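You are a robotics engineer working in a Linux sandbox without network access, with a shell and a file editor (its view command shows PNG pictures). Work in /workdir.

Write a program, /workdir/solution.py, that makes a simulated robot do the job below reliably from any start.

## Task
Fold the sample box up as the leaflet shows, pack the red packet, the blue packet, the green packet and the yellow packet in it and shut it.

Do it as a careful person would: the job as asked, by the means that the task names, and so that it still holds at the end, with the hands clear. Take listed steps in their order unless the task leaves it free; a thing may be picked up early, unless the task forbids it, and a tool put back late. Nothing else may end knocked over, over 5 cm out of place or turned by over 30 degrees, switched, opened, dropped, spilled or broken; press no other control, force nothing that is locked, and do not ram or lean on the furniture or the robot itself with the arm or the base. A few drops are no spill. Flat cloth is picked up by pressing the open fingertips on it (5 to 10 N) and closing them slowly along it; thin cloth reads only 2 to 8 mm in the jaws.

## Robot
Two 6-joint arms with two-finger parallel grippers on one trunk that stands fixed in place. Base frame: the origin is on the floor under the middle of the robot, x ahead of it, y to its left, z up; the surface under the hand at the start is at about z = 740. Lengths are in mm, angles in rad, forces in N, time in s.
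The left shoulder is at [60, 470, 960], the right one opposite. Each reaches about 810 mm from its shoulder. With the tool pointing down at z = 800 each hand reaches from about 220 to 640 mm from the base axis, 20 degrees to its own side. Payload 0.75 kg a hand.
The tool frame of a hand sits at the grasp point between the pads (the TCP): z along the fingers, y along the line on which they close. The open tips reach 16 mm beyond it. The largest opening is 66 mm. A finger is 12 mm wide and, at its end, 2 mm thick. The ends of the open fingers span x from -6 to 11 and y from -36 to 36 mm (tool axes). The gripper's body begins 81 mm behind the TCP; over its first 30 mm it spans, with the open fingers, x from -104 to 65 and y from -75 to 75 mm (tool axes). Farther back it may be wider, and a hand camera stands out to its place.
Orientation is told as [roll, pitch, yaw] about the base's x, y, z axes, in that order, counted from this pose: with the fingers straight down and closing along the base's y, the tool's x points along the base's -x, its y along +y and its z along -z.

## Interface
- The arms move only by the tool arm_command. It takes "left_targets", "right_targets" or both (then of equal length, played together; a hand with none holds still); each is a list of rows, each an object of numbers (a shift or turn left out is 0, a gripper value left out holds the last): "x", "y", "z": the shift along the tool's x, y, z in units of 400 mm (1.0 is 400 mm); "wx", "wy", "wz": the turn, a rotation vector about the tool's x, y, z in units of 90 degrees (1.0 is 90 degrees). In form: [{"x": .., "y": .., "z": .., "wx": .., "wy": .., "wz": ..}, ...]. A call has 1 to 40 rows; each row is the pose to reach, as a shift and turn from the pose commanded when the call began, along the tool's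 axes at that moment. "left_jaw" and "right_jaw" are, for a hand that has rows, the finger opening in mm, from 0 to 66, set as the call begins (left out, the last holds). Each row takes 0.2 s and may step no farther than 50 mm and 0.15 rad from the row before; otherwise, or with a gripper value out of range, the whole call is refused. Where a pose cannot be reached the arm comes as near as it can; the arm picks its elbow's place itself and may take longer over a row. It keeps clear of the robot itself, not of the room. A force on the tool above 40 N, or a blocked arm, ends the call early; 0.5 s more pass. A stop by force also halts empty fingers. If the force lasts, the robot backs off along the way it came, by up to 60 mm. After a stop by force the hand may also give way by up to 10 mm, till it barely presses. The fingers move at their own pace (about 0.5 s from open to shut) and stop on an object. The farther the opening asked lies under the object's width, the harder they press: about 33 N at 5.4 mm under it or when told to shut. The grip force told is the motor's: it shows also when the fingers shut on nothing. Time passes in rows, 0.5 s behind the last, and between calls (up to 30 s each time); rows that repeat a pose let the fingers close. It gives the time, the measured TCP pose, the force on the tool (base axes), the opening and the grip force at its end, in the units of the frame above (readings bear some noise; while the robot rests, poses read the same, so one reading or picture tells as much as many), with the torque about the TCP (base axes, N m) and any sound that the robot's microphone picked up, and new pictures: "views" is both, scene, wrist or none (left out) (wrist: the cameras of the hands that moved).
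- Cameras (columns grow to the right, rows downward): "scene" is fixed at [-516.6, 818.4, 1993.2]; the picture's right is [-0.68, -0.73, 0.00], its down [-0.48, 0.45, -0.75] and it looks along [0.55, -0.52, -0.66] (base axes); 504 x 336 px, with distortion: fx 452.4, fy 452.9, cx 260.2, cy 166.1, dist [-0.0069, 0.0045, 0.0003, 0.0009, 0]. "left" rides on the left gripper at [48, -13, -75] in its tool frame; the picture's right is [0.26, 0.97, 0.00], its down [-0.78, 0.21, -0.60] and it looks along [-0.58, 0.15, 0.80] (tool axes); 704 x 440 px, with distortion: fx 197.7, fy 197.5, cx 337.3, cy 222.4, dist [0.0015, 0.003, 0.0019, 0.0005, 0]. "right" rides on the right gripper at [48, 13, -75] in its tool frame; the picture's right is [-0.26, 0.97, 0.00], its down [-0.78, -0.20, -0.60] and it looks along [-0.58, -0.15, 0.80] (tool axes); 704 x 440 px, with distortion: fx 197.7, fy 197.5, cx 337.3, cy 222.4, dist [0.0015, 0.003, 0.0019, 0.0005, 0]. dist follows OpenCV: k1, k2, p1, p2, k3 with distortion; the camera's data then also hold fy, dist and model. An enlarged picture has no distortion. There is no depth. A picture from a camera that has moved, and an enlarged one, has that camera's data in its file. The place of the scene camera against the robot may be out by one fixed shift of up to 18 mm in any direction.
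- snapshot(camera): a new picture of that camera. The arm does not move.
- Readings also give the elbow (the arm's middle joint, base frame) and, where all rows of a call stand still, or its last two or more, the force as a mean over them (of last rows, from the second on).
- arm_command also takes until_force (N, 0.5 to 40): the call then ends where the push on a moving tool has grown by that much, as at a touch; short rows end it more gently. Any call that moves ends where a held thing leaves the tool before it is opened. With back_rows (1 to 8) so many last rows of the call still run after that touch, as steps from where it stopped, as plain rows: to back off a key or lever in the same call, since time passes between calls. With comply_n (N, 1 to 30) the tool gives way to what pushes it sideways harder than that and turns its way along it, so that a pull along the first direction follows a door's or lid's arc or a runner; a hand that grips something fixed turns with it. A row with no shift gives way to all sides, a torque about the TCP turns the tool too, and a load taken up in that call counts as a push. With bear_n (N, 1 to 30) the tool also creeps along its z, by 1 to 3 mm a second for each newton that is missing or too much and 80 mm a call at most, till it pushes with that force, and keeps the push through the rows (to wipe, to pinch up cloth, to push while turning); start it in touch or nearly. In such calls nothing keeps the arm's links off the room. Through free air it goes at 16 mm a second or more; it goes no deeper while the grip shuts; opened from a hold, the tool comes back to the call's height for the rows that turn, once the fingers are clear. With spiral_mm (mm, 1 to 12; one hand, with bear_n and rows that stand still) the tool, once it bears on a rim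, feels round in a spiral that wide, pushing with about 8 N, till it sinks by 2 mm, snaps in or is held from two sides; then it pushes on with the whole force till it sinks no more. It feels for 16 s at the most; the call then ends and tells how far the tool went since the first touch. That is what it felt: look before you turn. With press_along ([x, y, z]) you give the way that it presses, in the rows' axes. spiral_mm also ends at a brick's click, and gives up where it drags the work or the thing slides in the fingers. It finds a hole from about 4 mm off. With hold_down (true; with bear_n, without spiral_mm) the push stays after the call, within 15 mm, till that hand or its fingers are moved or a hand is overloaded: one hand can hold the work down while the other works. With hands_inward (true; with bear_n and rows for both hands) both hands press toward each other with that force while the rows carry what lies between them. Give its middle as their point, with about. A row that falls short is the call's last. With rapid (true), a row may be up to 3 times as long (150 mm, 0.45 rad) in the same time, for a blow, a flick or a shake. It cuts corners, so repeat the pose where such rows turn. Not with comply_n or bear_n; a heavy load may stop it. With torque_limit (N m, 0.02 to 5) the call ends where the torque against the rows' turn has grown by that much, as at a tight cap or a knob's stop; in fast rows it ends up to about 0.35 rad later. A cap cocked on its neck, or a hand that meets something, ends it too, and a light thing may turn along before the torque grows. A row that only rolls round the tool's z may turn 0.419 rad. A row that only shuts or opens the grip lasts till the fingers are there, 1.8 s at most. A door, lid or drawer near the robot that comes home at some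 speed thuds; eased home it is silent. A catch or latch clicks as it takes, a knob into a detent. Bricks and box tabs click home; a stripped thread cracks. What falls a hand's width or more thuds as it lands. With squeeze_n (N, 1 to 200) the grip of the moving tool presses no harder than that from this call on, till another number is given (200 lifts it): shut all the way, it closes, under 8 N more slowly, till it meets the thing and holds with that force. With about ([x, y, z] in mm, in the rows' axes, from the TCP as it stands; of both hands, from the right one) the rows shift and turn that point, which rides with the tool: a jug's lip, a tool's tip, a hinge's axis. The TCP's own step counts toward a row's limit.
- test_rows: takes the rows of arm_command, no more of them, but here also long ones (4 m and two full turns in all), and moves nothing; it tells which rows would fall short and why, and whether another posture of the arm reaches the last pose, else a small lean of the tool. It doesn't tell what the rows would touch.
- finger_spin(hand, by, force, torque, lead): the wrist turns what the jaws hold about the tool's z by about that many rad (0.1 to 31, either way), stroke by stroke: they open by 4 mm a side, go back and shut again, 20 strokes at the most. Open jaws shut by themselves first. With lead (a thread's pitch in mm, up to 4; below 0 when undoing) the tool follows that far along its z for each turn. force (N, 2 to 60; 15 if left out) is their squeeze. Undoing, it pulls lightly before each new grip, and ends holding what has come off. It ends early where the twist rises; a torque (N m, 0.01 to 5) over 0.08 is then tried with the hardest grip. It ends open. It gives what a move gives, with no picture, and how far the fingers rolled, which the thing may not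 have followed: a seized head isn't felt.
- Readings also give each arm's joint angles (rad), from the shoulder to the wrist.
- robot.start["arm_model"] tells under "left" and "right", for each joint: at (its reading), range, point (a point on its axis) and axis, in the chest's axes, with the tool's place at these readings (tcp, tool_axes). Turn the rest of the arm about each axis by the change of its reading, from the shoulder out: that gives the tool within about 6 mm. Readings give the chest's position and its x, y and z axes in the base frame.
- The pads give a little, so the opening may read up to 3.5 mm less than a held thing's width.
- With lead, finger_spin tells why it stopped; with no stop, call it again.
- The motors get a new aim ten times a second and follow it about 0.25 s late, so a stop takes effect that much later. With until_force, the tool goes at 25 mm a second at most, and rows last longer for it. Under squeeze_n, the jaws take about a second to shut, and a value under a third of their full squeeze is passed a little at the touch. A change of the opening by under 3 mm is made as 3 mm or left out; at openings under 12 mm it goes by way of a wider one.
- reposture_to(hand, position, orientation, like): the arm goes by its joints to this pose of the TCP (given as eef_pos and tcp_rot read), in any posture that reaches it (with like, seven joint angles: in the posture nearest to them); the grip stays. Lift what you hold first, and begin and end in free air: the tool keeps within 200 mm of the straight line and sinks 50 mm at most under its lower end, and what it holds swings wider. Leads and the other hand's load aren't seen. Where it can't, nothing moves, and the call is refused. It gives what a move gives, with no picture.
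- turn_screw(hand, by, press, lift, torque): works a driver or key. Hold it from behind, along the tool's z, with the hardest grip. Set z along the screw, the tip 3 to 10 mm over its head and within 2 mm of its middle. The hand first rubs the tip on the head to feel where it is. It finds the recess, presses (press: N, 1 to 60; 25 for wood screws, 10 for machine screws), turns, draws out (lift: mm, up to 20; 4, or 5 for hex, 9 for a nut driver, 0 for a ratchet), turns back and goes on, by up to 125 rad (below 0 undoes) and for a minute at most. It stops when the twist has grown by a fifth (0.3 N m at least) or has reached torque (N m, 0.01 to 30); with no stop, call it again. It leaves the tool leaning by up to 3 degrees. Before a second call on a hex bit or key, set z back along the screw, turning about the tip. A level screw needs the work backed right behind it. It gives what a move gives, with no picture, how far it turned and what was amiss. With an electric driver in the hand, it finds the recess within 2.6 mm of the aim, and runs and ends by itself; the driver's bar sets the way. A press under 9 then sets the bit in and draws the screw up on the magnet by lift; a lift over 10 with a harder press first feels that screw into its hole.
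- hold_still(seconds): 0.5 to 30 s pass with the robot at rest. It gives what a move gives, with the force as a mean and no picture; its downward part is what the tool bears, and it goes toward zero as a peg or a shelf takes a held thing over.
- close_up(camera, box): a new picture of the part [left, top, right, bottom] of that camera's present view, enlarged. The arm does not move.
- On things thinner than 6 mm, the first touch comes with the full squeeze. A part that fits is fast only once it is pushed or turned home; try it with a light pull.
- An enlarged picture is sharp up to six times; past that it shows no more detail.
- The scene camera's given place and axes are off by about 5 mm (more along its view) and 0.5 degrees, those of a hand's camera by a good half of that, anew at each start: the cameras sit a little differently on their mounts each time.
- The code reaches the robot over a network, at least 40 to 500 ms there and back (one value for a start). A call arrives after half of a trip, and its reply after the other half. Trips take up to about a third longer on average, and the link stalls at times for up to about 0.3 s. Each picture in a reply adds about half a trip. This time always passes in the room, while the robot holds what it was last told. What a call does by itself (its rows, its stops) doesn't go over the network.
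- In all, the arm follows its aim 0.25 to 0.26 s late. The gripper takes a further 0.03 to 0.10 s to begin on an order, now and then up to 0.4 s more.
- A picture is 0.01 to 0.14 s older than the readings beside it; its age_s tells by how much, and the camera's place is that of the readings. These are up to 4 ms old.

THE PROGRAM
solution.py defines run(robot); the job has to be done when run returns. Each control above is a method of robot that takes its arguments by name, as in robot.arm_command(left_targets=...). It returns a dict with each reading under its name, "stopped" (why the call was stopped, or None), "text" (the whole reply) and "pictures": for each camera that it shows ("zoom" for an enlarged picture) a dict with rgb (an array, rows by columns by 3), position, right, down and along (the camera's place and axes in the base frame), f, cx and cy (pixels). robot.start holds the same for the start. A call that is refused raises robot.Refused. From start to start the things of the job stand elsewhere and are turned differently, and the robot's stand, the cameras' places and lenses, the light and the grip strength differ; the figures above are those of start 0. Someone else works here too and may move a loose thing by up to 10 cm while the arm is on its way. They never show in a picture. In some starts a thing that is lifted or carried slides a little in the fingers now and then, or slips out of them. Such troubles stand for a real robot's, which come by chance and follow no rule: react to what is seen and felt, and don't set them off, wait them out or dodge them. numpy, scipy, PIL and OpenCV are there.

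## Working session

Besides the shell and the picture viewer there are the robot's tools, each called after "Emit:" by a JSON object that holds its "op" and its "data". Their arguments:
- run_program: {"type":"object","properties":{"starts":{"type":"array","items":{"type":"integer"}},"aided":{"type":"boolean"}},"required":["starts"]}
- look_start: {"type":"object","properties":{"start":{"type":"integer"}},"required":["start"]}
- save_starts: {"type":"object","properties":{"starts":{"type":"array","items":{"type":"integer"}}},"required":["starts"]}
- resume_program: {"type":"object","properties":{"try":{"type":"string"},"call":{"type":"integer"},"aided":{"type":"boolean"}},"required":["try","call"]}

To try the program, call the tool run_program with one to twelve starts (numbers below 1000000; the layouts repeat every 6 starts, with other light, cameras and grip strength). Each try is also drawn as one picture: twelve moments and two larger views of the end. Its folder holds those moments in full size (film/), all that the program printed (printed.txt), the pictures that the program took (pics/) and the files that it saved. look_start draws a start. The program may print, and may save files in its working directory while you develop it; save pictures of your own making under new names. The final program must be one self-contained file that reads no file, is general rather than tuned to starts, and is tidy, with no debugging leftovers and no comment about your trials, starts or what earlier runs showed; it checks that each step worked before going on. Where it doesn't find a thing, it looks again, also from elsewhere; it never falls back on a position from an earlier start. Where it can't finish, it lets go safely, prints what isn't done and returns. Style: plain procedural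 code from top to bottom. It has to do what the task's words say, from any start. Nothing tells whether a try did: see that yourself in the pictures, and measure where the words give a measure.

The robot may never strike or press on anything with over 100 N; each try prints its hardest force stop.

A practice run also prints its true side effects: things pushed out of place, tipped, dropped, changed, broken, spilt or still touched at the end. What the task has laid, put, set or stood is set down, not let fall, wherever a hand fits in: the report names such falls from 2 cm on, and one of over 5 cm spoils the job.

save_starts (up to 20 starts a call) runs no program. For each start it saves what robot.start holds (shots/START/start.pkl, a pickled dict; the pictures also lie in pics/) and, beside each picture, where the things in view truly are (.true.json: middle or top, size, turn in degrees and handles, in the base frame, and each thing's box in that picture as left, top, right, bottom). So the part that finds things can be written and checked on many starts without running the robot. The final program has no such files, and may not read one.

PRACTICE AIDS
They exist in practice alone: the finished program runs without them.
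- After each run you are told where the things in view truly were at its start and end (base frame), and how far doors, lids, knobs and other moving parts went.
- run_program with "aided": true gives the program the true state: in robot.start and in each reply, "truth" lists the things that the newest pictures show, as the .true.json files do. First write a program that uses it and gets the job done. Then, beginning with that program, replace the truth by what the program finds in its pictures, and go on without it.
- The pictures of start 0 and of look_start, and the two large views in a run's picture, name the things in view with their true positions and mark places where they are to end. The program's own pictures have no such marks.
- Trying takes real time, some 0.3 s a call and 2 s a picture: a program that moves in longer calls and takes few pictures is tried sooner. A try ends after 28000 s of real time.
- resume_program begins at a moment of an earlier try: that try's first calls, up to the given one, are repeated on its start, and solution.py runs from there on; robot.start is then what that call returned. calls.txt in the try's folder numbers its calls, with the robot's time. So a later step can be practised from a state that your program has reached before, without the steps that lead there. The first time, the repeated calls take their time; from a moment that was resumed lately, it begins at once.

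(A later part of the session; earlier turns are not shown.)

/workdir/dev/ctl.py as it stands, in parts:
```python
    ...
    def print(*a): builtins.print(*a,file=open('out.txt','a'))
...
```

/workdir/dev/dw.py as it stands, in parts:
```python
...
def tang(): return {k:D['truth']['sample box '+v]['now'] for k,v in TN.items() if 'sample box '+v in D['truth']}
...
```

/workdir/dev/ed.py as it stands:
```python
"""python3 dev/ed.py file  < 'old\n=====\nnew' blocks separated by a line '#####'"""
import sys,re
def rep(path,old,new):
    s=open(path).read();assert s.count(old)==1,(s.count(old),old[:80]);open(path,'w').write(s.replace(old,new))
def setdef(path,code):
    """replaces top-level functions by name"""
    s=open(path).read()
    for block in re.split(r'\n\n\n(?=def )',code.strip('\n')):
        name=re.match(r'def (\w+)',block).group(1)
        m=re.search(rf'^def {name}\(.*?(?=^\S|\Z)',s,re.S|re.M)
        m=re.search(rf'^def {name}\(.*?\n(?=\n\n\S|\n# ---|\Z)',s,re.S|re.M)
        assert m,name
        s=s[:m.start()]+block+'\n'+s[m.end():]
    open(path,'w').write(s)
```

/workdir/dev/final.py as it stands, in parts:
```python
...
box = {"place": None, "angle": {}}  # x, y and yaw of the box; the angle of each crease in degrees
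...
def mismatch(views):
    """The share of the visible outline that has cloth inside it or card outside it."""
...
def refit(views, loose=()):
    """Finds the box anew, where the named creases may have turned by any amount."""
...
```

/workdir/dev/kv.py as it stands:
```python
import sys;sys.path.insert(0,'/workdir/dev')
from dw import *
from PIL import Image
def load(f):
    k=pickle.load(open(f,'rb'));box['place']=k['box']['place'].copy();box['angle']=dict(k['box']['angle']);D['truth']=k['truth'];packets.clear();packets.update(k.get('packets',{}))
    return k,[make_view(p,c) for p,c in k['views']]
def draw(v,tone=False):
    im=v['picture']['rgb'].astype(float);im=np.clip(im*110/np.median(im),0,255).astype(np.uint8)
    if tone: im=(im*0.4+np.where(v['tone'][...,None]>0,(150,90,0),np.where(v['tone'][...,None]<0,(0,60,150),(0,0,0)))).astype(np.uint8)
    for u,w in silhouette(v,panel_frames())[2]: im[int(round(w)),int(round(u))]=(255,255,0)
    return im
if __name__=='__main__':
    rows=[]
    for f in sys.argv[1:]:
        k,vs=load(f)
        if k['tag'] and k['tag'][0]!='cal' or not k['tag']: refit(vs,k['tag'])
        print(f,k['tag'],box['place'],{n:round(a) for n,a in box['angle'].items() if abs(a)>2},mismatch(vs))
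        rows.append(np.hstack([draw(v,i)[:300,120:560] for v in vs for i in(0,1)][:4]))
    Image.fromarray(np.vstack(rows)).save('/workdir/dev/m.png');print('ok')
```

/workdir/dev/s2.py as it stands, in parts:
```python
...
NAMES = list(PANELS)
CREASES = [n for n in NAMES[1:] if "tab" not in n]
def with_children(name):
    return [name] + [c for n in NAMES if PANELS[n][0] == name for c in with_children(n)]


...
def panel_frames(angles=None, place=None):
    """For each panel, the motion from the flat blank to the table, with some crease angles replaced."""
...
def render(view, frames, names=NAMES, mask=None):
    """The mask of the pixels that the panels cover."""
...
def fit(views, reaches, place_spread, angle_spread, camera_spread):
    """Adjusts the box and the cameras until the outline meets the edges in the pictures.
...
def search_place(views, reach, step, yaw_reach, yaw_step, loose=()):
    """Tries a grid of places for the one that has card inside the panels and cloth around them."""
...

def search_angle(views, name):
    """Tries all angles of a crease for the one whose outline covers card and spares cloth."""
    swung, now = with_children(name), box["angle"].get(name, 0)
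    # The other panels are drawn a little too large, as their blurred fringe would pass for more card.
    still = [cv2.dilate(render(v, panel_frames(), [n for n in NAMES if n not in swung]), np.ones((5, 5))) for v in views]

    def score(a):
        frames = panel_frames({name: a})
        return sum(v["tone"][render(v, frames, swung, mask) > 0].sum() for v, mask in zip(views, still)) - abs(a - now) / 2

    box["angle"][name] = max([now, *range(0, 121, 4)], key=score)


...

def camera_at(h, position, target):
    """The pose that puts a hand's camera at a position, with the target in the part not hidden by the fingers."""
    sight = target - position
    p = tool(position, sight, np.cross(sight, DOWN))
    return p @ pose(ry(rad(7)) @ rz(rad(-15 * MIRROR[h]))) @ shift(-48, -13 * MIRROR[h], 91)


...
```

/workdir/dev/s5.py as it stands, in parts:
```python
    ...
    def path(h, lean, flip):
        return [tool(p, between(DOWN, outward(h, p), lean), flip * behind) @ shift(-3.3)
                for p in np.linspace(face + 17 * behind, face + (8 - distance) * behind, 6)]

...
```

```bash
cd /workdir; for d in runs/071* runs/070_start21 runs/066_start17; do echo "=== $d"; awk '/STEP 11/,/STEP 12/' $d/out.txt | cut -c1-200; done
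```

```text
=== runs/071_start24
=== STEP 11 raise the lid
checkpoint 11 call 378 t1018
  choose carry ('right', 0, 0, 1) 0.0
  wall  box 478,3,15 z743 tilt1 r: e -0,-1,-0 F 0,0,4 w2/24 t1026
look err -0.2,-0.2,0.5 nbe-3 top+2 | 0.0 |  box 427,22,0 c388 t1037 r862 cpu15
  choose raise_lid ('near wing', 198, -40, 1, 75) 1.1
  choose hold_floor ((40, -20), 20, 0, 1) 4.1
  hold  box 427,22,0 r: e -1,0,-2 F 3,3,22 w0/5 t1050
  wall nw=91 box 427,22,0 l: e 0,-0,-1 F -3,3,4 w2/20 t1064
  raised nbe=88 fbe=88 back=74 lid=2 box 427,22,0 l: e 1,0,-1 F -4,7,-3 w2/20 r: e -1,-0,-2 F 2,1,23 w0/6 t1078
look err 0.0,0.1,0.5 nbe-4 top+2 | 0.01 | ns=89 nbe=84 fbe=83 back=32 lid=-0 nw=86 box 426,21,0 c408 t1108 r944 cpu16
=== STEP 12 pack the packets
=== runs/071_start26
=== STEP 11 raise the lid
checkpoint 11 call 396 t974
  choose carry ('right', 0, 0, 1) 0.0
  wall  box 466,-7,14 z743 tilt1 r: e -1,-0,-2 F -3,-2,3 w2/21 t982
look err -0.7,-1.6,-0.2 nbe+13 fbe+2 top+2 | 0.0 |  box 420,16,-1 c406 t992 r814 cpu15
  choose raise_lid ('near wing', 198, -40, 1, 75) 1.1
  choose hold_floor ((40, -20), 20, 0, 1) 4.1
  hold  box 420,16,-1 r: e -1,-2,-1 F 1,-0,26 w0/6 t1003
  wall nw=90 box 419,16,-1 l: e 0,-3,-1 F -2,2,3 w2/31 t1016
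  raised nbe=75 lid=65 box 421,15,0 z755 tilt9 l: e 1,7,-7 F -4,11,-8 w2/19 r: e 1,-2,9 F -1,-4,31 w0/6 t1030
look err -0.4,-2.1,-0.2 nbe+4 fbe+2 top+2 back+20 lid-26 | 0.04 | ns=89 nbe=77 back=2 lid=26 nw=86 box 419,14,0 c426 t1058 r896 cpu16
MISHAP raise_lid the lid would not stay up c426
  mishap  box 419,14,0 l: e -0,1,3 F 1,-1,-2 w6/0 r: e -0,1,2 F 5,4,2 w6/0 t1058
look err -0.3,-2.1,-0.2 nbe+4 fbe+2 top+2 back+20 lid-26 | 0.04 |  box 419,14,0 c428 t1058 r898 cpu16
  choose raise_lid ('near wing', 198, -40, 1, 75) 1.2
  choose hold_floor ((40, -20), 20, 0, 1) 4.3
  hold  box 419,14,0 r: e 1,-2,-1 F -0,1,21 w0/6 t1070
  wall nw=89 box 419,14,0 l: e -0,-2,-1 F 2,1,2 w2/19 t1087
  raised nbe=86 fbe=86 lid=34 box 419,13,1 l: e -2,-1,-7 F -3,4,-4 w2/20 r: e 1,-3,-1 F 0,-1,23 w0/6 t1098
look err -0.8,-1.7,-0.2 nbe-3 top+2 back+18 lid-24 fw+2 | 0.03 | nbe=84 fbe=81 back=21 lid=25 nw=86 box 419,12,1 c448 t1127 r974 cpu18
=== STEP 12 pack the packets
=== runs/071_start28
=== STEP 11 raise the lid
checkpoint 11 call 547 t1389
  choose carry ('right', 0, 0, 1) 0.0
  wall  box 472,-4,15 r: e -1,-0,-1 F -1,-0,4 w2/20 t1397
look err 1.9,-0.3,0.1 nbe-3 top+2 back+2 tuck+2 | 0.02 |  box 422,17,0 c557 t1408 r1151 cpu22
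  choose raise_lid ('near wing', 198, -40, 1, 75) 1.1
  choose hold_floor ((40, -20), 20, 0, 1) 3.8
  hold  box 422,17,0 r: e -2,-0,-1 F 5,3,23 w0/5 t1420
  wall nw=90 box 422,17,0 l: e 1,-2,-0 F -2,2,3 w2/18 t1434
  raised nbe=88 fbe=88 back=70 lid=4 box 422,17,0 l: e 0,2,-3 F -2,4,-2 w2/18 r: e -2,-1,-1 F 1,1,22 w0/4 t1447
look err 1.8,-0.8,0.1 nbe-3 top+2 tuck+2 | 0.02 | nbe=84 fbe=83 back=30 lid=-0 nw=85 box 422,17,0 c577 t1477 r1222 cpu23
=== STEP 12 pack the packets
=== runs/070_start21
=== STEP 11 raise the lid
checkpoint 11 call 644 t1618
  choose carry ('right', 0, 0, 1) 0.0
  wall  box 468,-1,15 z744 tilt1 r: e -2,1,-1 F -2,-1,4 w2/20 t1626
look err 0.4,-1.5,-0.2 nbe-3 tuck+2 | 0.0 |  box 418,20,0 c654 t1636 r1474 cpu23
  choose raise_lid ('near wing', 198, -40, 1, 75) 1.1
  choose hold_floor ((60, -35), 10, 10, 1) 4.0
  hold  box 418,20,0 r: e -0,-0,-1 F -3,-4,21 w0/6 t1648
  wall nw=90 box 418,20,0 l: e 1,-0,-1 F -4,4,5 w2/21 t1662
  raised nbe=88 fbe=88 back=71 lid=4 box 418,19,0 l: e 0,1,-1 F -3,6,-1 w2/20 r: e -1,-0,-2 F -1,-3,23 w0/5 t1676
look err 0.2,-2.3,-0.2 nbe-3 tuck+2 | 0.01 | nbe=84 fbe=83 back=31 lid=-0 nw=86 box 418,20,0 c674 t1705 r1542 cpu24
=== STEP 12 pack the packets
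=== runs/066_start17
=== STEP 11 raise the lid
checkpoint 11 call 453 t1274
  choose carry ('right', 0, 0, 1) 0.0
  wall  box 466,-3,14 z743 tilt1 r: e -1,-1,-3 F -2,-0,3 w2/20 t1283
look err 1.0,-0.8,-0.1 nbe-2 fbe+3 top-2 inner+3 tuck+3 | 0.0 |  box 420,20,0 c463 t1295 r1179 cpu18
  choose raise_lid ('near wing', 198, -40, 1, 75) 1.1
  choose hold_floor ((40, -20), 20, 0, 1) 4.0
  hold  box 420,20,0 r: e -1,0,-2 F 1,1,21 w0/4 t1309
  wall nw=90 box 420,20,0 l: e 1,-1,-1 F -3,4,6 w2/21 t1324
  raised nbe=88 fbe=88 back=73 lid=4 box 420,20,0 l: e -1,0,-3 F -2,6,-3 w2/20 r: e -1,-1,-2 F 1,1,23 w0/4 t1338
look err 0.4,-1.1,-0.2 nbe-3 top-2 inner+3 tuck+3 | 0.01 | ns=89 nbe=83 fbe=83 back=32 lid=-0 nw=86 box 419,20,0 c483 t1370 r1260 cpu19
=== STEP 12 pack the packets
```

```bash
cd /workdir; for d in runs/071_start24 runs/071_start28 runs/070_start21 ; do echo "=== $d"; awk '/STEP 13/,/XXX/' $d/out.txt | cut -c1-190 | head -75; done
```

```text
=== runs/071_start24
=== STEP 13 shut the box
checkpoint 13 call 481 t1280
  choose shut (-35, 0, 1) 1.1
  choose brace_front (0, 1) 0.0
 nudged  box 416,-15,16 r: e 2,-1,-1 F -5,-2,2 w14/0 t1290
 horn  box 415,-15,16 r: e -1,0,-5 F 5,-3,12 w16/6 t1292
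 130.0 lid=38 box 415,-15,16 l: e -4,-2,3 F -1,6,1 w0/4 r: e -1,0,-6 F 4,-3,13 w16/7 t1307
 140 lid=48 box 415,-15,16 l: e -4,-2,3 F -1,6,2 w0/4 r: e -1,1,-6 F 5,-3,12 w16/6 t1308
 150 lid=58 fw=87 box 415,-15,16 l: e -4,-2,3 F -2,6,3 w0/4 r: e -1,1,-6 F 4,-3,13 w16/7 t1310
 156 lid=64 box 415,-15,16 l: e -4,-2,3 F -3,6,2 w0/4 r: e -1,1,-6 F 5,-4,12 w16/7 t1311
 161 lid=67 tuck=88 box 415,-15,16 l: e -4,-1,4 F -2,11,8 w0/4 r: e -1,0,-6 F 5,-5,12 w16/6 t1313
 165 top=85 inner=94 tuck=90 box 415,-15,16 z744 tilt2 l: e -4,-2,13 F -6,19,18 w0/4 r: e -1,-1,-6 F 3,-7,13 w15/5 t1314
 167 top=87 inner=92 nw=87 box 415,-15,16 z744 tilt2 l: e -4,-2,17 F -5,19,19 w0/4 r: e -1,-2,-6 F 4,-6,13 w15/5 t1315
 169 top=90 inner=89 tuck=91 fw=87 box 416,-16,16 z746 tilt3 l: e -3,-3,22 F -7,21,22 w0/4 r: e -1,-3,-7 F 3,-7,13 w15/4 t1317
 90.0 lid=42 tuck=86 nw=86 fw=86 box 414,-15,16 l: e -3,-2,3 F 3,-5,-1 w0/4 r: e -2,0,-7 F 5,-4,12 w16/7 t1321
MISHAP shut the lid met an obstacle c496
  mishap  box 414,-15,16 l: e -3,-2,3 F 3,-5,-1 w0/4 r: e -2,0,-7 F 5,-4,12 w16/7 t1321
look err 0.2,-0.6,0.3 nbe-6 fbe-5 top-9 inner+9 back-3 lid+3 | 0.01 | nbe=86 fbe=86 back=49 lid=37 box 414,-15,16 c504 t1340 r1162 cpu19
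  choose shut (-35, 0, 1) 0.8
  choose brace_front (0, 1) 0.0
 nudged  box 414,-13,16 r: e 1,-2,1 F -4,-3,3 w14/0 t1350
 horn back=48 box 411,-12,16 r: e -4,2,-6 F 5,-3,11 w16/4 t1353
 130.0 lid=54 box 411,-12,16 l: e -5,-1,-1 F -2,5,1 w0/6 r: e -4,2,-6 F 5,-2,11 w16/5 t1365
 140 lid=58 fw=87 box 411,-12,16 l: e -5,-1,-2 F -1,6,1 w0/5 r: e -4,2,-6 F 5,-3,11 w16/5 t1367
 150 back=88 lid=62 nw=87 box 411,-12,16 l: e -5,-0,-2 F -2,6,2 w0/5 r: e -4,2,-6 F 5,-3,11 w16/5 t1368
 156 lid=66 box 411,-12,16 l: e -5,-0,-2 F -2,6,2 w0/6 r: e -4,2,-6 F 6,-2,10 w16/5 t1370
 161 lid=68 tuck=89 box 411,-12,16 z743 tilt1 l: e -5,0,4 F -5,16,11 w0/5 r: e -4,1,-7 F 4,-4,11 w16/5 t1371
 165 top=91 inner=88 lid=74 tuck=100 fw=88 box 411,-12,16 l: e -4,-1,-0 F -2,7,5 w0/5 r: e -4,1,-7 F 6,-2,10 w16/5 t1372
 167  box 411,-12,16 l: e -4,-0,2 F -3,11,10 w0/5 r: e -4,1,-7 F 7,-1,10 w16/5 t1374
 169 lid=80 tuck=102 box 411,-12,16 l: e -4,1,-5 F -1,4,3 w0/5 r: e -5,2,-7 F 5,-3,11 w16/6 t1375
STOP stopped in row 3 (right hand): the held thing left the tool; the commanded pose is now the measured one []
 horn out lid=81 tuck=95 box 411,-15,16 l: e -5,-1,-5 F -1,2,1 w0/5 r: e 3,2,7 F 5,2,-3 w14/0 t1380
 home 3 lid=85 tuck=94 box 411,-15,16 l: e -3,-4,6 F -3,3,2 w0/5 t1382
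 home 5 lid=87 tuck=93 box 411,-15,16 l: e -3,-4,3 F -2,4,1 w0/5 t1384
 home 7 lid=88 tuck=92 box 411,-15,16 l: e -2,-4,2 F -1,0,2 w0/5 t1385
 home 10 back=90 lid=90 tuck=90 box 411,-15,16 l: e -4,-2,-3 F -0,-0,2 w0/6 t1386
look err -1.1,2.0,0.3 nbe-6 fbe-8 top-9 inner+10 lid-9 tuck-3 fw-2 | 0.04 | fbe=90 lid=92 tuck=88 box 411,-15,16 c533 t1412 r1248 cpu20
 end  box 411,-15,16 l: e -0,2,2 F 2,-3,2 w6/0 t1412
MISHAP shut the lid did not stay shut c533
  mishap  box 411,-15,16 l: e -0,2,2 F 2,-3,2 w6/0 r: e -0,-1,8 F 2,1,-1 w6/0 t1412
look err -1.1,1.7,0.3 nbe-6 fbe-8 top-9 inner+10 lid-9 tuck-3 fw-2 | 0.03 |  box 411,-15,16 c535 t1412 r1250 cpu20
  choose shut (-35, 0, 1) 0.9
 home 3 nbe=90 box 411,-15,16 l: e 1,3,-4 F -2,6,3 w0/5 t1424
look err -0.9,1.5,0.1 nbe-10 fbe-8 top-9 inner+10 lid-3 tuck-3 fw-2 | 0.01 |  box 411,-15,16 c544 t1445 r1278 cpu21
 end  box 411,-15,16 l: e 1,-0,1 F 3,-2,1 w6/0 t1445
DONE
=== runs/071_start28
=== STEP 13 shut the box
checkpoint 13 call 657 t1662
  choose shut (-45, 0, 1) 0.8
  choose brace_front (0, 1) 0.0
 nudged  box 408,-23,15 r: e 0,-1,-2 F -5,-1,1 w14/0 t1671
 horn  box 408,-22,15 r: e -1,1,-6 F 3,-4,14 w16/8 t1673
 130.0 ffe=90 lid=38 box 408,-22,15 l: e -3,0,0 F -2,5,2 w0/6 r: e -1,1,-6 F 3,-4,14 w16/7 t1688
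 140 lid=49 box 408,-22,15 l: e -3,-0,-0 F -2,6,4 w0/5 r: e -1,1,-6 F 3,-4,16 w16/8 t1690
 150 back=90 lid=59 nw=87 fw=87 box 408,-22,15 l: e -3,-0,-1 F -1,5,3 w0/5 r: e -1,1,-6 F 4,-5,14 w16/7 t1692
 156 lid=65 box 408,-22,15 l: e -3,-1,-1 F -1,5,3 w0/5 r: e -1,1,-6 F 3,-4,15 w16/7 t1693
 161 top=82 inner=97 lid=67 tuck=90 box 408,-22,15 z742 tilt1 l: e -3,0,4 F -4,16,12 w0/4 r: e -1,1,-6 F 3,-6,16 w16/6 t1694
 165 ffe=90 top=86 inner=94 lid=73 tuck=100 fw=87 box 408,-23,15 l: e -2,-1,1 F -1,6,6 w0/5 r: e -1,0,-6 F 4,-4,14 w16/8 t1695
 167 lid=78 tuck=102 nw=88 box 408,-23,15 l: e -2,1,-4 F -1,3,4 w0/6 r: e -1,0,-6 F 3,-5,14 w16/8 t1697
 169 back=90 lid=80 box 408,-23,15 l: e -2,2,-5 F -2,3,5 w0/5 r: e -1,0,-6 F 3,-5,14 w16/8 t1698
STOP stopped in row 3 (right hand): the held thing left the tool; the commanded pose is now the measured one []
 horn out lid=81 tuck=95 box 407,-24,15 l: e -4,0,-5 F -1,3,1 w0/5 r: e 4,-1,6 F 6,1,-3 w14/0 t1703
 home 3 back=90 lid=86 tuck=94 box 407,-24,15 l: e -2,-3,4 F -1,5,3 w0/5 t1705
 home 5 lid=87 tuck=93 box 407,-24,15 l: e -1,-3,3 F -2,3,2 w0/6 t1706
 home 7 lid=88 tuck=92 box 407,-24,15 l: e -1,-2,0 F -1,3,3 w0/4 t1708
look err 1.8,-1.4,-0.2 nbe-3 top-4 inner+4 back-4 lid-4 tuck+2 nw-2 | 0.01 | fs=89 lid=61 tuck=85 box 407,-24,15 c685 t1731 r1477 cpu27
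 end  box 407,-24,15 l: e -4,1,2 F 3,-3,2 w6/0 t1731
MISHAP shut the lid did not stay shut c685
  mishap  box 407,-24,15 l: e -4,1,2 F 3,-3,2 w6/0 r: e 0,-1,8 F 2,1,-1 w6/0 t1731
look err 1.8,-1.6,-0.3 nbe-3 top-4 inner+4 back-7 tuck+2 nw-2 | 0.0 |  box 407,-24,15 c687 t1731 r1479 cpu27
  choose shut (-35, 0, 1) 0.5
  choose brace_front (0, 1) 0.0
 nudged  box 406,-21,14 r: e 0,-1,-0 F -5,-2,1 w14/0 t1741
 horn nbe=86 fbe=86 back=50 lid=60 box 406,-21,14 r: e -3,1,-6 F -1,-6,13 w16/7 t1744
 135.41574977364075 lid=81 tuck=111 nw=84 fw=84 box 406,-21,14 l: e -3,2,-8 F -1,5,2 w0/6 r: e -4,1,-6 F -0,-5,12 w16/7 t1756
 140 tuck=113 box 406,-21,14 l: e -4,2,-10 F -2,6,3 w0/6 r: e -4,1,-6 F 0,-5,13 w16/7 t1757
 150 front=90 lid=85 tuck=109 box 410,-23,13 l: e 2,5,2 F -5,20,18 w0/6 r: e -3,-1,-6 F 0,-6,14 w16/8 t1759
 156 lid=84 tuck=107 box 416,-28,12 l: e 9,4,15 F -5,25,23 w0/6 r: e 1,-8,-7 F 2,-9,14 w16/12 t1760
STOP stopped in row 3 (left hand): the force on the tool passed its limit at 42 N (the readings are from after the stop); the commanded pose is now the measured one []
MISHAP shut stopped in row 3 (left hand): the force on the tool passed its limit at 42 N (the readings are from after the stop); the commanded pose is now the measured one c699
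  mishap nfe=90 ffe=90 lid=83 box 418,-30,12 l: e 0,0,0 F 2,-2,4 w0/0 r: e 2,-9,-6 F 1,-9,10 w16/11 t1763
look err 1.7,-1.2,0.1 nbe-4 fbe-3 top-4 inner+5 back-2 lid+2 fw+2 | 0.01 | nfe=90 ffe=90 nbe=85 fbe=84 front=89 back=36 lid=52 tuck=86 box 419,-27,13 c707 t1782 r1545 cpu28
  choose shut (-35, 0, 1) 0.5
  choose brace_front (0, 1) 0.0
 nudged  box 418,-25,13 r: e 2,-1,2 F -5,-1,2 w14/1 t1791
 horn  box 418,-24,13 r: e -1,-0,-5 F 5,-4,11 w15/5 t1794
 130.0 nfe=90 ffe=91 front=90 lid=62 nw=83 fw=83 box 426,-29,10 z750 tilt6 l: e 6,-3,26 F -6,22,20 w0/7 r: e 1,-9,-7 F 1,-9,13 w16/6 t1805
 140 lid=61 nw=82 fw=82 box 427,-32,9 z763 tilt15 l: e 5,-13,53 F -8,22,28 w0/6 r: e 1,-15,-10 F -0,-11,10 w15/6 t1807
 90.0 nfe=90 ffe=90 front=90 top=86 inner=93 lid=54 box 418,-26,12 l: e -2,-4,2 F 3,-4,-1 w0/6 r: e -3,-1,-8 F 2,-5,10 w17/15 t1811
MISHAP shut the lid met an obstacle c716
  mishap  box 418,-26,12 l: e -2,-4,2 F 3,-4,-1 w0/6 r: e -3,-1,-8 F 2,-5,10 w17/15 t1811
look err 1.6,-1.7,0.6 nbe-5 fbe-5 top-4 inner+5 back-2 lid+2 nw+3 fw+4 | 0.02 | nbe=86 fbe=86 back=46 box 418,-24,11 c724 t1830 r1598 cpu29
  choose shut (-45, 0, 1) 0.5
  choose brace_front (0, 1) 0.0
 nudged  box 417,-21,11 r: e 1,-1,1 F -5,-2,1 w14/0 t1839
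 horn  box 416,-20,11 r: e -2,2,-5 F 4,-2,9 w16/5 t1841
 130.0 nfe=91 ffe=91 front=90 lid=62 nw=81 fw=81 box 422,-24,9 z753 tilt8 l: e 3,-5,29 F -7,20,22 w0/8 r: e -1,-7,-8 F -1,-9,12 w16/6 t1852
 140 lid=61 nw=80 box 423,-27,9 z765 tilt17 l: e 2,-14,55 F -9,20,28 w0/8 r: e -0,-12,-12 F 1,-8,8 w16/6 t1854
 90.0 nfe=90 ffe=90 front=89 back=51 lid=56 box 408,-16,12 z760 tilt13 l: e -3,-3,1 F 3,-4,-1 w0/8 r: e -10,3,-13 F 0,-4,9 w16/9 t1857
MISHAP shut the lid met an obstacle c733
  mishap  box 408,-16,12 z760 tilt13 l: e -3,-3,1 F 3,-4,-1 w0/8 r: e -10,3,-13 F 0,-4,9 w16/9 t1857
NOT DONE shut the box
=== runs/070_start21
=== STEP 13 shut the box
checkpoint 13 call 756 t1877
  choose shut (-35, 0, 1) 0.7
  choose brace_front (0, 1) 0.0
 nudged  box 404,-20,15 r: e 2,-2,1 F -4,-1,2 w14/0 t1884
 horn  box 404,-20,15 r: e -0,-0,-5 F 5,-4,12 w16/9 t1887
 130.0 back=90 lid=39 box 404,-20,15 l: e -3,-2,0 F -2,6,2 w0/4 r: e -0,-0,-5 F 4,-4,13 w16/9 t1900
 140 lid=49 nw=86 box 404,-20,15 l: e -3,-2,0 F -3,6,2 w0/6 r: e -1,-0,-5 F 4,-4,12 w16/8 t1902
 150 lid=59 nw=87 box 404,-20,15 l: e -3,-2,0 F -2,6,1 w0/5 r: e -1,-0,-5 F 4,-5,12 w16/9 t1903
 156 lid=65 box 404,-20,15 l: e -3,-2,-0 F -2,5,3 w0/5 r: e -1,-0,-5 F 3,-5,13 w16/9 t1904
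 161 top=82 inner=97 lid=67 tuck=89 box 404,-20,15 l: e -3,-0,4 F -4,16,12 w0/5 r: e -0,-1,-6 F 3,-5,13 w15/8 t1906
 165 top=87 inner=92 lid=74 tuck=100 box 404,-20,15 l: e -2,-2,0 F -1,6,6 w0/5 r: e -1,-1,-6 F 4,-5,12 w16/9 t1907
 167 lid=78 tuck=101 box 404,-20,15 l: e -2,-1,-3 F -2,4,4 w0/5 r: e -1,-1,-6 F 4,-5,12 w16/9 t1908
 169 lid=80 box 404,-20,15 l: e -2,0,-3 F -1,3,4 w0/6 r: e -1,-1,-6 F 3,-5,12 w16/9 t1910
STOP stopped in row 3 (right hand): the held thing left the tool; the commanded pose is now the measured one []
 horn out back=90 tuck=96 box 403,-21,15 l: e -3,-0,-4 F -0,3,1 w0/5 r: e 4,1,7 F 5,1,-3 w13/0 t1914
 home 3 lid=86 tuck=94 box 403,-22,15 l: e -1,-5,7 F -1,2,2 w0/5 t1916
 home 5  box 403,-22,15 l: e -1,-5,6 F -1,0,3 w0/5 t1917
 home 7 lid=88 tuck=92 box 403,-22,15 l: e -0,-4,3 F -0,0,2 w0/5 t1919
 home 10 lid=90 tuck=90 fw=88 box 403,-22,15 l: e -1,-2,-1 F 0,-2,3 w0/5 t1920
look err 0.1,-0.5,-0.4 nbe-9 fbe-6 top-5 inner+6 lid+6 tuck-2 nw-2 | 0.03 | fs=89 nbe=90 fbe=90 lid=91 tuck=89 box 403,-22,15 c785 t1945 r1734 cpu27
 end  box 403,-22,15 l: e 0,2,3 F 3,-3,2 w6/0 t1945
DONE
```

```bash
cd /workdir; for d in runs/071_start26 runs/071_start24; do echo "=== $d"; awk '/STEP 5/,/STEP 7/' $d/out.txt | cut -c1-200; done; grep -n "nbe=" runs/071_start26/out.txt | cut -c1-200
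```

```text
=== runs/071_start26
=== STEP 5 fold in the front ears
checkpoint 05 call 148 t358
  choose carry ('left', 0, 0, -1) 0.0
  wall ns=80 box 415,112,21 l: e -0,2,-4 F -1,2,3 w2/19 t369
look err -0.6,0.1,-0.7  | 0.0 |  box 416,37,0 c158 t381 r280 cpu8
  choose fold_ears (35, -8, 1) 0.4
  choose fold_ears (35, 0, 1) 0.4
  choose hold_floor ((0, 20), 20, 0, 1) 0.0
  hold  box 417,36,0 l: e -1,1,-2 F -0,1,23 w0/7 t392
  at  box 417,36,0 r: e -1,1,0 F -2,-2,2 w0/24 t399
  pushed ns=74 nfe=148 box 417,36,0 r: e -4,5,1 F -2,-3,1 w0/24 t414
  at nfe=88 box 417,36,0 r: e -1,1,3 F -7,-4,1 w0/24 t423
  pushed fs=76 ffe=137 box 417,36,0 r: e 1,-0,2 F -6,-5,1 w0/24 t437
look err 0.1,-0.7,-0.6 ns+6 fs+6 nfe-6 | 0.02 | ffe=81 box 417,36,0 c182 t456 r341 cpu9
=== STEP 6 fold in the back ears
checkpoint 06 call 182 t456
  choose fold_ears (-35, 0, 1) 0.2
  choose fold_ears (-35, 0, 1) 0.0
  choose hold_floor ((0, -20), 10, 10, -1) 0.3
  hold  box 417,36,0 r: e -1,-0,-1 F -1,-2,22 w0/24 t463
  at  box 417,36,0 l: e -1,-1,-0 F -2,2,3 w0/6 t471
  pushed nbe=141 box 417,36,0 l: e -2,-5,4 F -2,3,1 w0/6 t485
  at nbe=84 box 417,36,0 l: e 1,-0,2 F -6,3,1 w0/6 t494
  pushed fs=75 fbe=137 box 417,36,0 l: e 2,-1,3 F -3,3,1 w0/6 t508
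look err -0.1,-0.3,-0.6 ns+6 fs+6 nfe-6 nbe-3 | 0.02 | fbe=81 box 417,36,0 c206 t524 r401 cpu10
=== STEP 7 roll the front wall
=== runs/071_start24
=== STEP 5 fold in the front ears
checkpoint 05 call 160 t409
  choose carry ('left', 0, 0, -1) 0.0
  wall  box 423,120,22 l: e 1,1,-3 F -0,3,1 w2/22 t420
look err -0.4,0.8,0.1  | 0.0 | ns=80 box 426,46,1 c170 t433 r322 cpu9
  choose fold_ears (35, -8, 1) 0.4
  choose fold_ears (35, 8, 1) 0.4
  choose hold_floor ((0, 20), 20, 0, 1) 0.0
  hold  box 426,46,1 l: e -0,1,-2 F 4,-3,20 w0/5 t446
  at  box 426,46,1 r: e -1,1,-0 F -2,-3,3 w0/19 t453
  pushed ns=74 nfe=145 box 425,46,1 r: e -4,5,1 F -2,-3,2 w0/19 t468
  at nfe=86 box 425,46,1 r: e 3,0,4 F -6,-2,3 w0/19 t477
  pushed fs=75 ffe=137 box 425,47,1 r: e 1,1,1 F -4,-3,2 w0/19 t492
look err 0.3,0.3,0.2 ns+6 fs+6 nfe-4 | 0.01 | ffe=81 box 425,47,1 c194 t512 r391 cpu10
=== STEP 6 fold in the back ears
checkpoint 06 call 194 t512
  choose fold_ears (-35, -8, 1) 0.4
  choose fold_ears (-35, 0, 1) 0.0
  choose hold_floor ((0, -50), 20, 10, -1) 0.4
  hold  box 425,47,1 r: e -1,0,-2 F 1,1,20 w0/19 t522
  at nbe=-0 box 425,47,1 l: e 1,-1,-1 F -2,1,3 w0/4 t530
  pushed ns=75 nbe=141 box 425,47,1 l: e -1,-4,0 F -2,3,2 w0/5 t545
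  at nbe=84 box 425,47,1 l: e 2,2,1 F -6,2,3 w0/5 t554
  pushed fbe=138 box 425,47,1 l: e 0,-2,0 F -3,3,1 w0/4 t569
look err 0.4,-0.5,0.1 ns+5 fs+5 nfe-4 nbe-3 | 0.0 | fbe=81 box 424,47,1 c218 t587 r451 cpu10
=== STEP 7 roll the front wall
59:  held 139 ns=137 nfe=-3 nbe=-3 box 415,112,21 l: e -0,-2,0 F -2,4,4 w2/20 t346
60:look err -1.2,-0.6,-0.0  | 0.0 | ns=81 nfe=-1 nbe=-1 box 415,113,21 c148 t358 r266 cpu8
83:  pushed nbe=141 box 417,36,0 l: e -2,-5,4 F -2,3,1 w0/6 t485
84:  at nbe=84 box 417,36,0 l: e 1,-0,2 F -6,3,1 w0/6 t494
91:  wall ns=79 nbe=70 box 416,35,0 l: e -1,-1,-0 F -1,2,2 w2/31 t541
93:  lowered ns=91 nbe=68 front=6 top=3 inner=2 back=0 box 416,37,0 l: e -1,1,-0 F -4,5,21 w2/31 r: e 3,-4,0 F 1,-0,-1 w32/0 t555
183:  raised nbe=75 lid=65 box 421,15,0 z755 tilt9 l: e 1,7,-7 F -4,11,-8 w2/19 r: e 1,-2,9 F -1,-4,31 w0/6 t1030
184:look err -0.4,-2.1,-0.2 nbe+4 fbe+2 top+2 back+20 lid-26 | 0.04 | ns=89 nbe=77 back=2 lid=26 nw=86 box 419,14,0 c426 t1058 r896 cpu16
192:  raised nbe=86 fbe=86 lid=34 box 419,13,1 l: e -2,-1,-7 F -3,4,-4 w2/20 r: e 1,-3,-1 F 0,-1,23 w0/6 t1098
193:look err -0.8,-1.7,-0.2 nbe-3 top+2 back+18 lid-24 fw+2 | 0.03 | nbe=84 fbe=81 back=21 lid=25 nw=86 box 419,12,1 c448 t1127 r974 cpu18
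```

```bash
cd /workdir; awk '/STEP 7/,/STEP 8/' runs/071_start26/out.txt | cut -c1-200 | head -12; grep -h -A1 "choose roll_front ([-0-9]*, [-0-9]*, [-0-9]*)" runs/07*/out.txt runs/066*/out.txt | cut -c1-160
```

```text
=== STEP 7 roll the front wall
checkpoint 07 call 206 t524
  choose roll_front (0, 1) 0.0
  choose roll_front (50, -20, 1) 2.4
  wall ns=79 nbe=70 box 416,35,0 l: e -1,-1,-0 F -1,2,2 w2/31 t541
  tilted ns=83 front=-5 top=-1 back=-1 box 418,35,0 z764 tilt6 l: e -1,0,-1 F -1,-2,-5 w2/31 r: e -1,0,-2 F -3,-1,4 w32/0 t550
  lowered ns=91 nbe=68 front=6 top=3 inner=2 back=0 box 416,37,0 l: e -1,1,-0 F -4,5,21 w2/31 r: e 3,-4,0 F 1,-0,-1 w32/0 t555
  lifted nfe=90 ffe=92 front=91 top=9 inner=8 box 416,37,0 r: e -3,3,-0 F -3,-9,0 w33/1 t563
look err 0.0,-2.4,-0.3 fs+6 nfe-6 nbe+13 fbe+2 | 0.0 | nfe=88 ffe=81 front=50 top=1 inner=1 box 416,37,0 c223 t571 r443 cpu10
  creased fs=86 nfe=90 ffe=104 front=88 top=76 inner=13 box 417,36,0 r: e -5,8,4 F -2,1,8 w61/3 t586
  backed fs=83 ffe=88 front=83 top=63 inner=5 box 417,36,0 r: e -4,3,-0 F 3,3,-2 w50/0 t588
  propped nfe=91 ffe=97 front=90 top=56 inner=4 box 417,37,0 r: e -2,1,0 F -5,-10,5 w50/2 t589
  choose roll_front (50, -10, 1) 2.4
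  wall ns=79 box 411,43,0 l: e -0,0,-1 F -1,4,1 w2/30 t704
--
  choose roll_front (50, -20, 1) 2.2
  wall ns=82 nbe=79 box 417,44,1 l: e 1,-0,-1 F -2,2,1 w2/30 t814
--
  choose roll_front (50, -20, 1) 2.2
  wall nbe=72 box 418,44,2 l: e 0,-0,-1 F -2,3,2 w2/30 t875
--
  choose roll_front (50, -20, 1) 2.2
  wall  box 414,41,0 l: e 1,-0,-1 F -1,3,2 w2/30 t976
--
  choose roll_front (50, -10, 1) 2.4
  wall ns=79 box 416,44,1 l: e 1,-3,-0 F -2,2,0 w2/30 t782
--
  choose roll_front (50, -10, 1) 2.4
  wall ns=79 box 425,46,1 l: e 1,-2,-1 F -2,4,2 w2/24 t606
--
  choose roll_front (50, -20, 1) 2.4
  wall ns=79 nbe=70 box 416,35,0 l: e -1,-1,-0 F -1,2,2 w2/31 t541
--
  choose roll_front (50, -10, 1) 2.4
  wall ns=78 box 418,40,0 l: e 2,-3,-0 F -2,3,2 w2/33 t912
--
  choose roll_front (50, -10, 1) 2.4
  wall ns=78 box 415,45,0 l: e -2,-2,-1 F -2,4,1 w2/32 t635
--
  choose roll_front (50, -20, 1) 1.7
  wall ns=86 fs=82 nbe=64 box 421,50,1 l: e 1,0,-1 F -1,1,2 w2/33 t763
--
  choose roll_front (50, -20, 1) 1.7
  wall ns=86 box 424,50,0 l: e 0,-2,-1 F -0,2,1 w2/32 t820
--
  choose roll_front (50, -20, 1) 1.7
  wall ns=85 nbe=61 box 430,46,0 l: e 3,0,-2 F -0,1,1 w2/33 t876
--
  choose roll_front (50, -10, 1) 2.4
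  wall ns=78 box 417,46,1 l: e 1,-0,-1 F -2,3,2 w2/33 t692
```

```bash
cd /workdir; cat > /tmp/t1.py <<'E'
import sys;sys.path.insert(0,'/workdir/dev')
from kv import *
for f in sorted(glob.glob('/workdir/runs/07[01]*/k*.pkl')+glob.glob('/workdir/runs/066*/k*.pkl')):
    k=pickle.load(open(f,'rb'))
    if k['tag'] and ('back' in k['tag'] or 'lid' in k['tag']):
        out=[]
        for sel in (slice(0,2),slice(0,1)):
            k,vs=load(f);vs=vs[sel];refit(vs,('back','lid'));out.append((round(box['angle']['back']),round(box['angle']['lid']),round(mismatch(vs),2)))
        t=tang();print(f[14:],k['tag'],'truth',round(t['back']),round(t['lid']),out)
    if k['tag']==('front',) and len(k['views'])==2:
        k,vs=load(f);refit(vs,('front','near back ear'));t=tang();print(f[14:],'nbe',round(t['near back ear']),round(box['angle']['near back ear']),'front',round(t['front']),round(box['angle']['front']))
E
python3 /tmp/t1.py
```

```text
Traceback (most recent call last):
  File "/tmp/t1.py", line 5, in <module>
    if k['tag'] and ('back' in k['tag'] or 'lid' in k['tag']):
                     ^^^^^^^^^^^^^^^^^^
ValueError: The truth value of an array with more than one element is ambiguous. Use a.any() or a.all()
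```

```bash
cd /workdir; sed -i "s/    if k\['tag'\] and ('back'/    if k['tag'] and k['tag'][0]=='cal': continue\n    if k['tag'] and ('back'/" /tmp/t1.py; python3 /tmp/t1.py
```

```text
066_start14/k0306.pkl nbe 85 79 front 52 49
066_start14/k0308.pkl nbe 85 78 front 52 49
066_start14/k0328.pkl nbe 69 78 front 52 50
066_start14/k0348.pkl nbe 69 78 front 51 50
066_start17/k0278.pkl nbe 83 79 front 90 89
066_start17/k0483.pkl ('back',) truth 32 0 [(31, 1, np.float64(0.0)), (31, 1, np.float64(0.0))]
066_start17/k0578.pkl ('back',) truth 31 0 [(30, 1, np.float64(0.0)), (30, 1, np.float64(0.0))]
066_start17/k0612.pkl ('lid',) truth 88 93 [(87, 90, np.float64(0.0)), (86, 90, np.float64(0.0))]
070_start20/k0290.pkl nbe 86 79 front 51 50
070_start20/k0311.pkl nbe 73 79 front 52 49
070_start20/k0332.pkl nbe 72 78 front 52 50
070_start21/k0342.pkl nbe 84 80 front 90 88
070_start21/k0674.pkl ('back',) truth 31 0 [(31, -1, np.float64(0.01)), (32, -1, np.float64(0.01))]
070_start21/k0750.pkl ('back',) truth 30 0 [(30, 0, np.float64(0.0)), (30, -1, np.float64(0.0))]
070_start21/k0785.pkl ('lid',) truth 90 91 [(90, 92, np.float64(0.03)), (87, 89, np.float64(0.11))]
071_start24/k0265.pkl nbe 84 79 front 90 89
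071_start24/k0408.pkl ('back',) truth 32 0 [(31, 2, np.float64(0.01)), (30, 2, np.float64(0.02))]
071_start24/k0481.pkl ('back',) truth 31 0 [(29, 2, np.float64(0.02)), (31, 0, np.float64(0.0))]
071_start24/k0504.pkl ('back', 'lid') truth 49 37 [(46, 40, np.float64(0.01)), (56, 27, np.float64(0.0))]
071_start24/k0533.pkl ('lid',) truth 89 92 [(88, 88, np.float64(0.0)), (88, 89, np.float64(0.0))]
071_start24/k0535.pkl ('back', 'lid') truth 89 92 [(89, 83, np.float64(0.03)), (88, 89, np.float64(0.0))]
071_start24/k0544.pkl ('lid',) truth 89 92 [(89, 82, np.float64(0.05)), (87, 89, np.float64(0.01))]
071_start26/k0250.pkl nbe 68 80 front 90 89
071_start26/k0426.pkl ('back',) truth 2 26 [(2, 25, np.float64(0.0)), (2, 26, np.float64(0.0))]
071_start26/k0428.pkl ('back',) truth 2 26 [(2, 25, np.float64(0.0)), (2, 26, np.float64(0.0))]
071_start26/k0448.pkl ('back',) truth 21 25 [(38, 3, np.float64(0.03)), (40, 0, np.float64(0.06))]
071_start26/k0519.pkl ('back',) truth 20 25 [(39, 1, np.float64(0.03)), (39, 2, np.float64(0.03))]
071_start26/k0546.pkl ('lid',) truth 17 29 [(15, 31, np.float64(0.02)), (14, 33, np.float64(0.02))]
071_start26/k0548.pkl ('back', 'lid') truth 17 29 [(34, 7, np.float64(0.01)), (37, 2, np.float64(0.03))]
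071_start26/k0575.pkl ('lid',) truth 17 30 [(13, 35, np.float64(0.03)), (5, 45, np.float64(0.02))]
071_start26/k0577.pkl ('back', 'lid') truth 17 30 [(38, 2, np.float64(0.04)), (40, 1, np.float64(0.06))]
071_start26/k0605.pkl ('lid',) truth 17 29 [(15, 30, np.float64(0.04)), (-3, 61, np.float64(0.22))]
071_start26/k0607.pkl ('back', 'lid') truth 17 29 [(38, 1, np.float64(0.04)), (37, 10, np.float64(0.24))]
071_start26/k0639.pkl ('lid',) truth 18 30 [(16, 32, np.float64(0.02)), (7, 43, np.float64(0.03))]
071_start28/k0402.pkl nbe 84 81 front 90 87
071_start28/k0577.pkl ('back',) truth 30 0 [(31, -1, np.float64(0.02)), (31, -2, np.float64(0.0))]
071_start28/k0657.pkl ('back',) truth 29 -1 [(30, -2, np.float64(0.0)), (30, -2, np.float64(0.0))]
071_start28/k0685.pkl ('lid',) truth 90 61 [(82, 61, np.float64(0.0)), (82, 92, np.float64(0.07))]
071_start28/k0687.pkl ('back', 'lid') truth 90 61 [(83, 61, np.float64(0.0)), (87, 56, np.float64(0.0))]
071_start28/k0707.pkl ('back', 'lid') truth 36 52 [(34, 54, np.float64(0.01)), (42, 47, np.float64(0.01))]
071_start28/k0724.pkl ('back', 'lid') truth 46 54 [(44, 55, np.float64(0.02)), (61, 49, np.float64(0.5))]
```

```bash
cd /workdir; python3 dev/ev.py '071*' '070*' 2>&1 | cut -c1-150 > /tmp/ev_before.txt; cat > /tmp/e.py <<'E'
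import sys;sys.path.insert(0,'/workdir/dev')
from ed import *
s=open('dev/s2.py').read()
a=s.index('def search_angle(');b=s.index('def camera_at(')
s=s[:a]+'''def search_angles(views, names):
    """Tries all angles of some creases for those whose outline covers card and spares cloth."""
    swung, now = {c for n in names for c in with_children(n)}, np.array([box["angle"].get(n, 0) for n in names])
    # The other panels are drawn a little too large, as their blurred fringe would pass for more card.
    still = [cv2.dilate(render(v, panel_frames(), set(NAMES) - swung), np.ones((5, 5))) for v in views]

    def score(angles):
        frames = panel_frames(dict(zip(names, angles)))
        covered = sum(v["tone"][render(v, frames, swung, mask) > 0].sum() for v, mask in zip(views, still))
        return covered - np.abs(angles - now).sum() / 2

    best = now
    for grid in ((range(0, 121, 12), 0), (range(-12, 13, 3), 1)):
        best = max([best] + [grid[1] * best + a for a in itertools.product(grid[0], repeat=len(names))], key=score)
    box["angle"].update(zip(names, best))


def refit(views, loose=()):
    """Finds the box anew, where the named creases may have turned by any amount."""
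    search_place(views, 24, 4, 6, 2, loose)
    search_angles(views, loose)
    fit(views, (8, 5), 6, {n: 5 for n in loose}, (0.1, 0.0003))
    search_angles(views, loose)
    fit(views, (5, 4, 3, 2), 3, {n: 4 if n in loose else 0.4 for n in CREASES}, (0.15, 0.0004))


'''+s[b:]
open('dev/s2.py','w').write(s)
E
cp dev/s2.py /tmp/s2_old.py; python3 /tmp/e.py; time python3 /tmp/t1.py | grep truth | sed 's/np.float64//g'
```

```text
066_start17/k0483.pkl ('back',) truth 32 0 [(31, 1, (0.0)), (31, 1, (0.0))]
066_start17/k0578.pkl ('back',) truth 31 0 [(29, 2, (0.0)), (15, 20, (0.02))]
066_start17/k0612.pkl ('lid',) truth 88 93 [(87, 92, (0.0)), (86, 90, (0.0))]
070_start21/k0674.pkl ('back',) truth 31 0 [(31, -1, (0.01)), (32, -1, (0.01))]
070_start21/k0750.pkl ('back',) truth 30 0 [(30, 0, (0.0)), (30, -1, (0.0))]
070_start21/k0785.pkl ('lid',) truth 90 91 [(90, 92, (0.03)), (87, 89, (0.11))]
071_start24/k0408.pkl ('back',) truth 32 0 [(31, 2, (0.01)), (30, 2, (0.02))]
071_start24/k0481.pkl ('back',) truth 31 0 [(29, 2, (0.02)), (31, 0, (0.0))]
071_start24/k0504.pkl ('back', 'lid') truth 49 37 [(45, 40, (0.01)), (51, 36, (0.01))]
071_start24/k0533.pkl ('lid',) truth 89 92 [(88, 88, (0.0)), (88, 89, (0.0))]
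071_start24/k0535.pkl ('back', 'lid') truth 89 92 [(89, 88, (0.0)), (88, 89, (0.0))]
071_start24/k0544.pkl ('lid',) truth 89 92 [(89, 82, (0.05)), (87, 89, (0.01))]
071_start26/k0426.pkl ('back',) truth 2 26 [(2, 25, (0.0)), (2, 26, (0.0))]
071_start26/k0428.pkl ('back',) truth 2 26 [(2, 25, (0.0)), (2, 26, (0.0))]
071_start26/k0448.pkl ('back',) truth 21 25 [(20, 25, (0.01)), (21, 25, (0.02))]
071_start26/k0519.pkl ('back',) truth 20 25 [(20, 25, (0.02)), (18, 28, (0.02))]
071_start26/k0546.pkl ('lid',) truth 17 29 [(16, 30, (0.02)), (15, 32, (0.01))]
071_start26/k0548.pkl ('back', 'lid') truth 17 29 [(18, 28, (0.01)), (18, 27, (0.02))]
071_start26/k0575.pkl ('lid',) truth 17 30 [(16, 32, (0.03)), (19, 27, (0.02))]
071_start26/k0577.pkl ('back', 'lid') truth 17 30 [(16, 32, (0.03)), (15, 33, (0.01))]
071_start26/k0605.pkl ('lid',) truth 17 29 [(16, 29, (0.04)), (-3, 62, (0.22))]
071_start26/k0607.pkl ('back', 'lid') truth 17 29 [(16, 30, (0.04)), (30, 17, (0.09))]
071_start26/k0639.pkl ('lid',) truth 18 30 [(17, 30, (0.02)), (17, 30, (0.01))]
071_start28/k0577.pkl ('back',) truth 30 0 [(31, -1, (0.02)), (31, -1, (0.0))]
071_start28/k0657.pkl ('back',) truth 29 -1 [(30, -2, (0.0)), (30, -2, (0.0))]
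071_start28/k0685.pkl ('lid',) truth 90 61 [(82, 61, (0.0)), (82, 92, (0.07))]
071_start28/k0687.pkl ('back', 'lid') truth 90 61 [(82, 61, (0.0)), (80, 65, (0.0))]
071_start28/k0707.pkl ('back', 'lid') truth 36 52 [(34, 54, (0.01)), (50, 41, (0.31))]
071_start28/k0724.pkl ('back', 'lid') truth 46 54 [(44, 55, (0.02)), (43, 68, (0.26))]
real	0m36.629s
user	0m36.044s
sys	0m0.149s
```

```bash
cd /workdir; python3 dev/ev.py '071*' '070*' 2>&1 | cut -c1-150 > /tmp/ev_after.txt; grep -v "^    " /tmp/ev_before.txt; echo; cat /tmp/ev_after.txt
```

```text
071_start24 30 rms [0.6 0.7 0.2] max [1.6 1.7 0.5] loose rms 2.8 max 9 mism max 0.07
071_start26 37 rms [0.8 1.  0.3] max [2.2 2.1 0.6] loose rms 14.8 max 29 mism max 0.43
071_start28 34 rms [1.7 0.7 0.3] max [5.5 2.1 0.6] loose rms 2.2 max 7 mism max 0.06
070_start20 19 rms [0.8 0.4 0.3] max [2.6 1.  0.7] loose rms 2.4 max 6 mism max 0.12
070_start21 44 rms [0.7 0.5 0.4] max [2.  1.7 0.8] loose rms 1.9 max 6 mism max 0.12
070_start22 4 rms [0.2 0.4 0. ] max [0.3 0.7 0. ] loose rms 0.0 max 0 mism max 0.01

071_start24 30 rms [0.6 0.7 0.2] max [1.6 1.7 0.5] loose rms 2.9 max 9 mism max 0.07
     k0533.pkl ('lid',) [-1.   1.7  0. ] {'lid': -9} 0.04 0.04
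     k0544.pkl ('lid',) [-0.6  1.3 -0.2] {'lid': -9} 0.05 0.05
071_start26 37 rms [0.8 1.  0.3] max [2.2 1.9 0.6] loose rms 22.0 max 64 mism max 0.47
     k0426.pkl ('back',) [-0.4 -1.3 -0.1] {'back': 20} 0.04 0.04
     k0428.pkl ('back',) [-0.3 -1.2 -0.1] {'back': 20} 0.04 0.04
     k0448.pkl ('back',) [-0.8 -0.8 -0.1] {'back': 18} 0.03 0.03
     k0519.pkl ('back',) [-0.2 -1.2  0.1] {'back': 19} 0.03 0.03
     k0546.pkl ('lid',) [ 0.9 -1.7  0.5] {'lid': -63} 0.45 0.42
     k0575.pkl ('lid',) [ 1.2 -1.4  0.1] {'lid': -64} 0.47 0.43
     k0605.pkl ('lid',) [ 0.3 -1.5 -0.5] {'lid': -62} 0.46 0.42
     k0639.pkl ('lid',) [ 0.5 -1.5  0.3] {'lid': -63} 0.44 0.41
071_start28 34 rms [1.7 0.7 0.3] max [5.5 2.1 0.6] loose rms 2.2 max 8 mism max 0.06
     k0042.pkl () [-5.   0.2 -0.1] {} 0.0 0.0
     k0148.pkl () [-5.5  0.3 -0.3] {} 0.0 0.0
     k0166.pkl () [-5.5 -0.5 -0. ] {} 0.0 0.0
     k0687.pkl ('back', 'lid') [ 0.4 -1.5 -0.3] {'back': -8} 0.0 0.0
070_start20 19 rms [0.8 0.4 0.3] max [2.6 1.  0.7] loose rms 2.4 max 6 mism max 0.12
070_start21 44 rms [0.7 0.5 0.4] max [2.  1.7 0.8] loose rms 1.9 max 6 mism max 0.12
070_start22 4 rms [0.2 0.4 0. ] max [0.3 0.7 0. ] loose rms 0.0 max 0 mism max 0.01
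```

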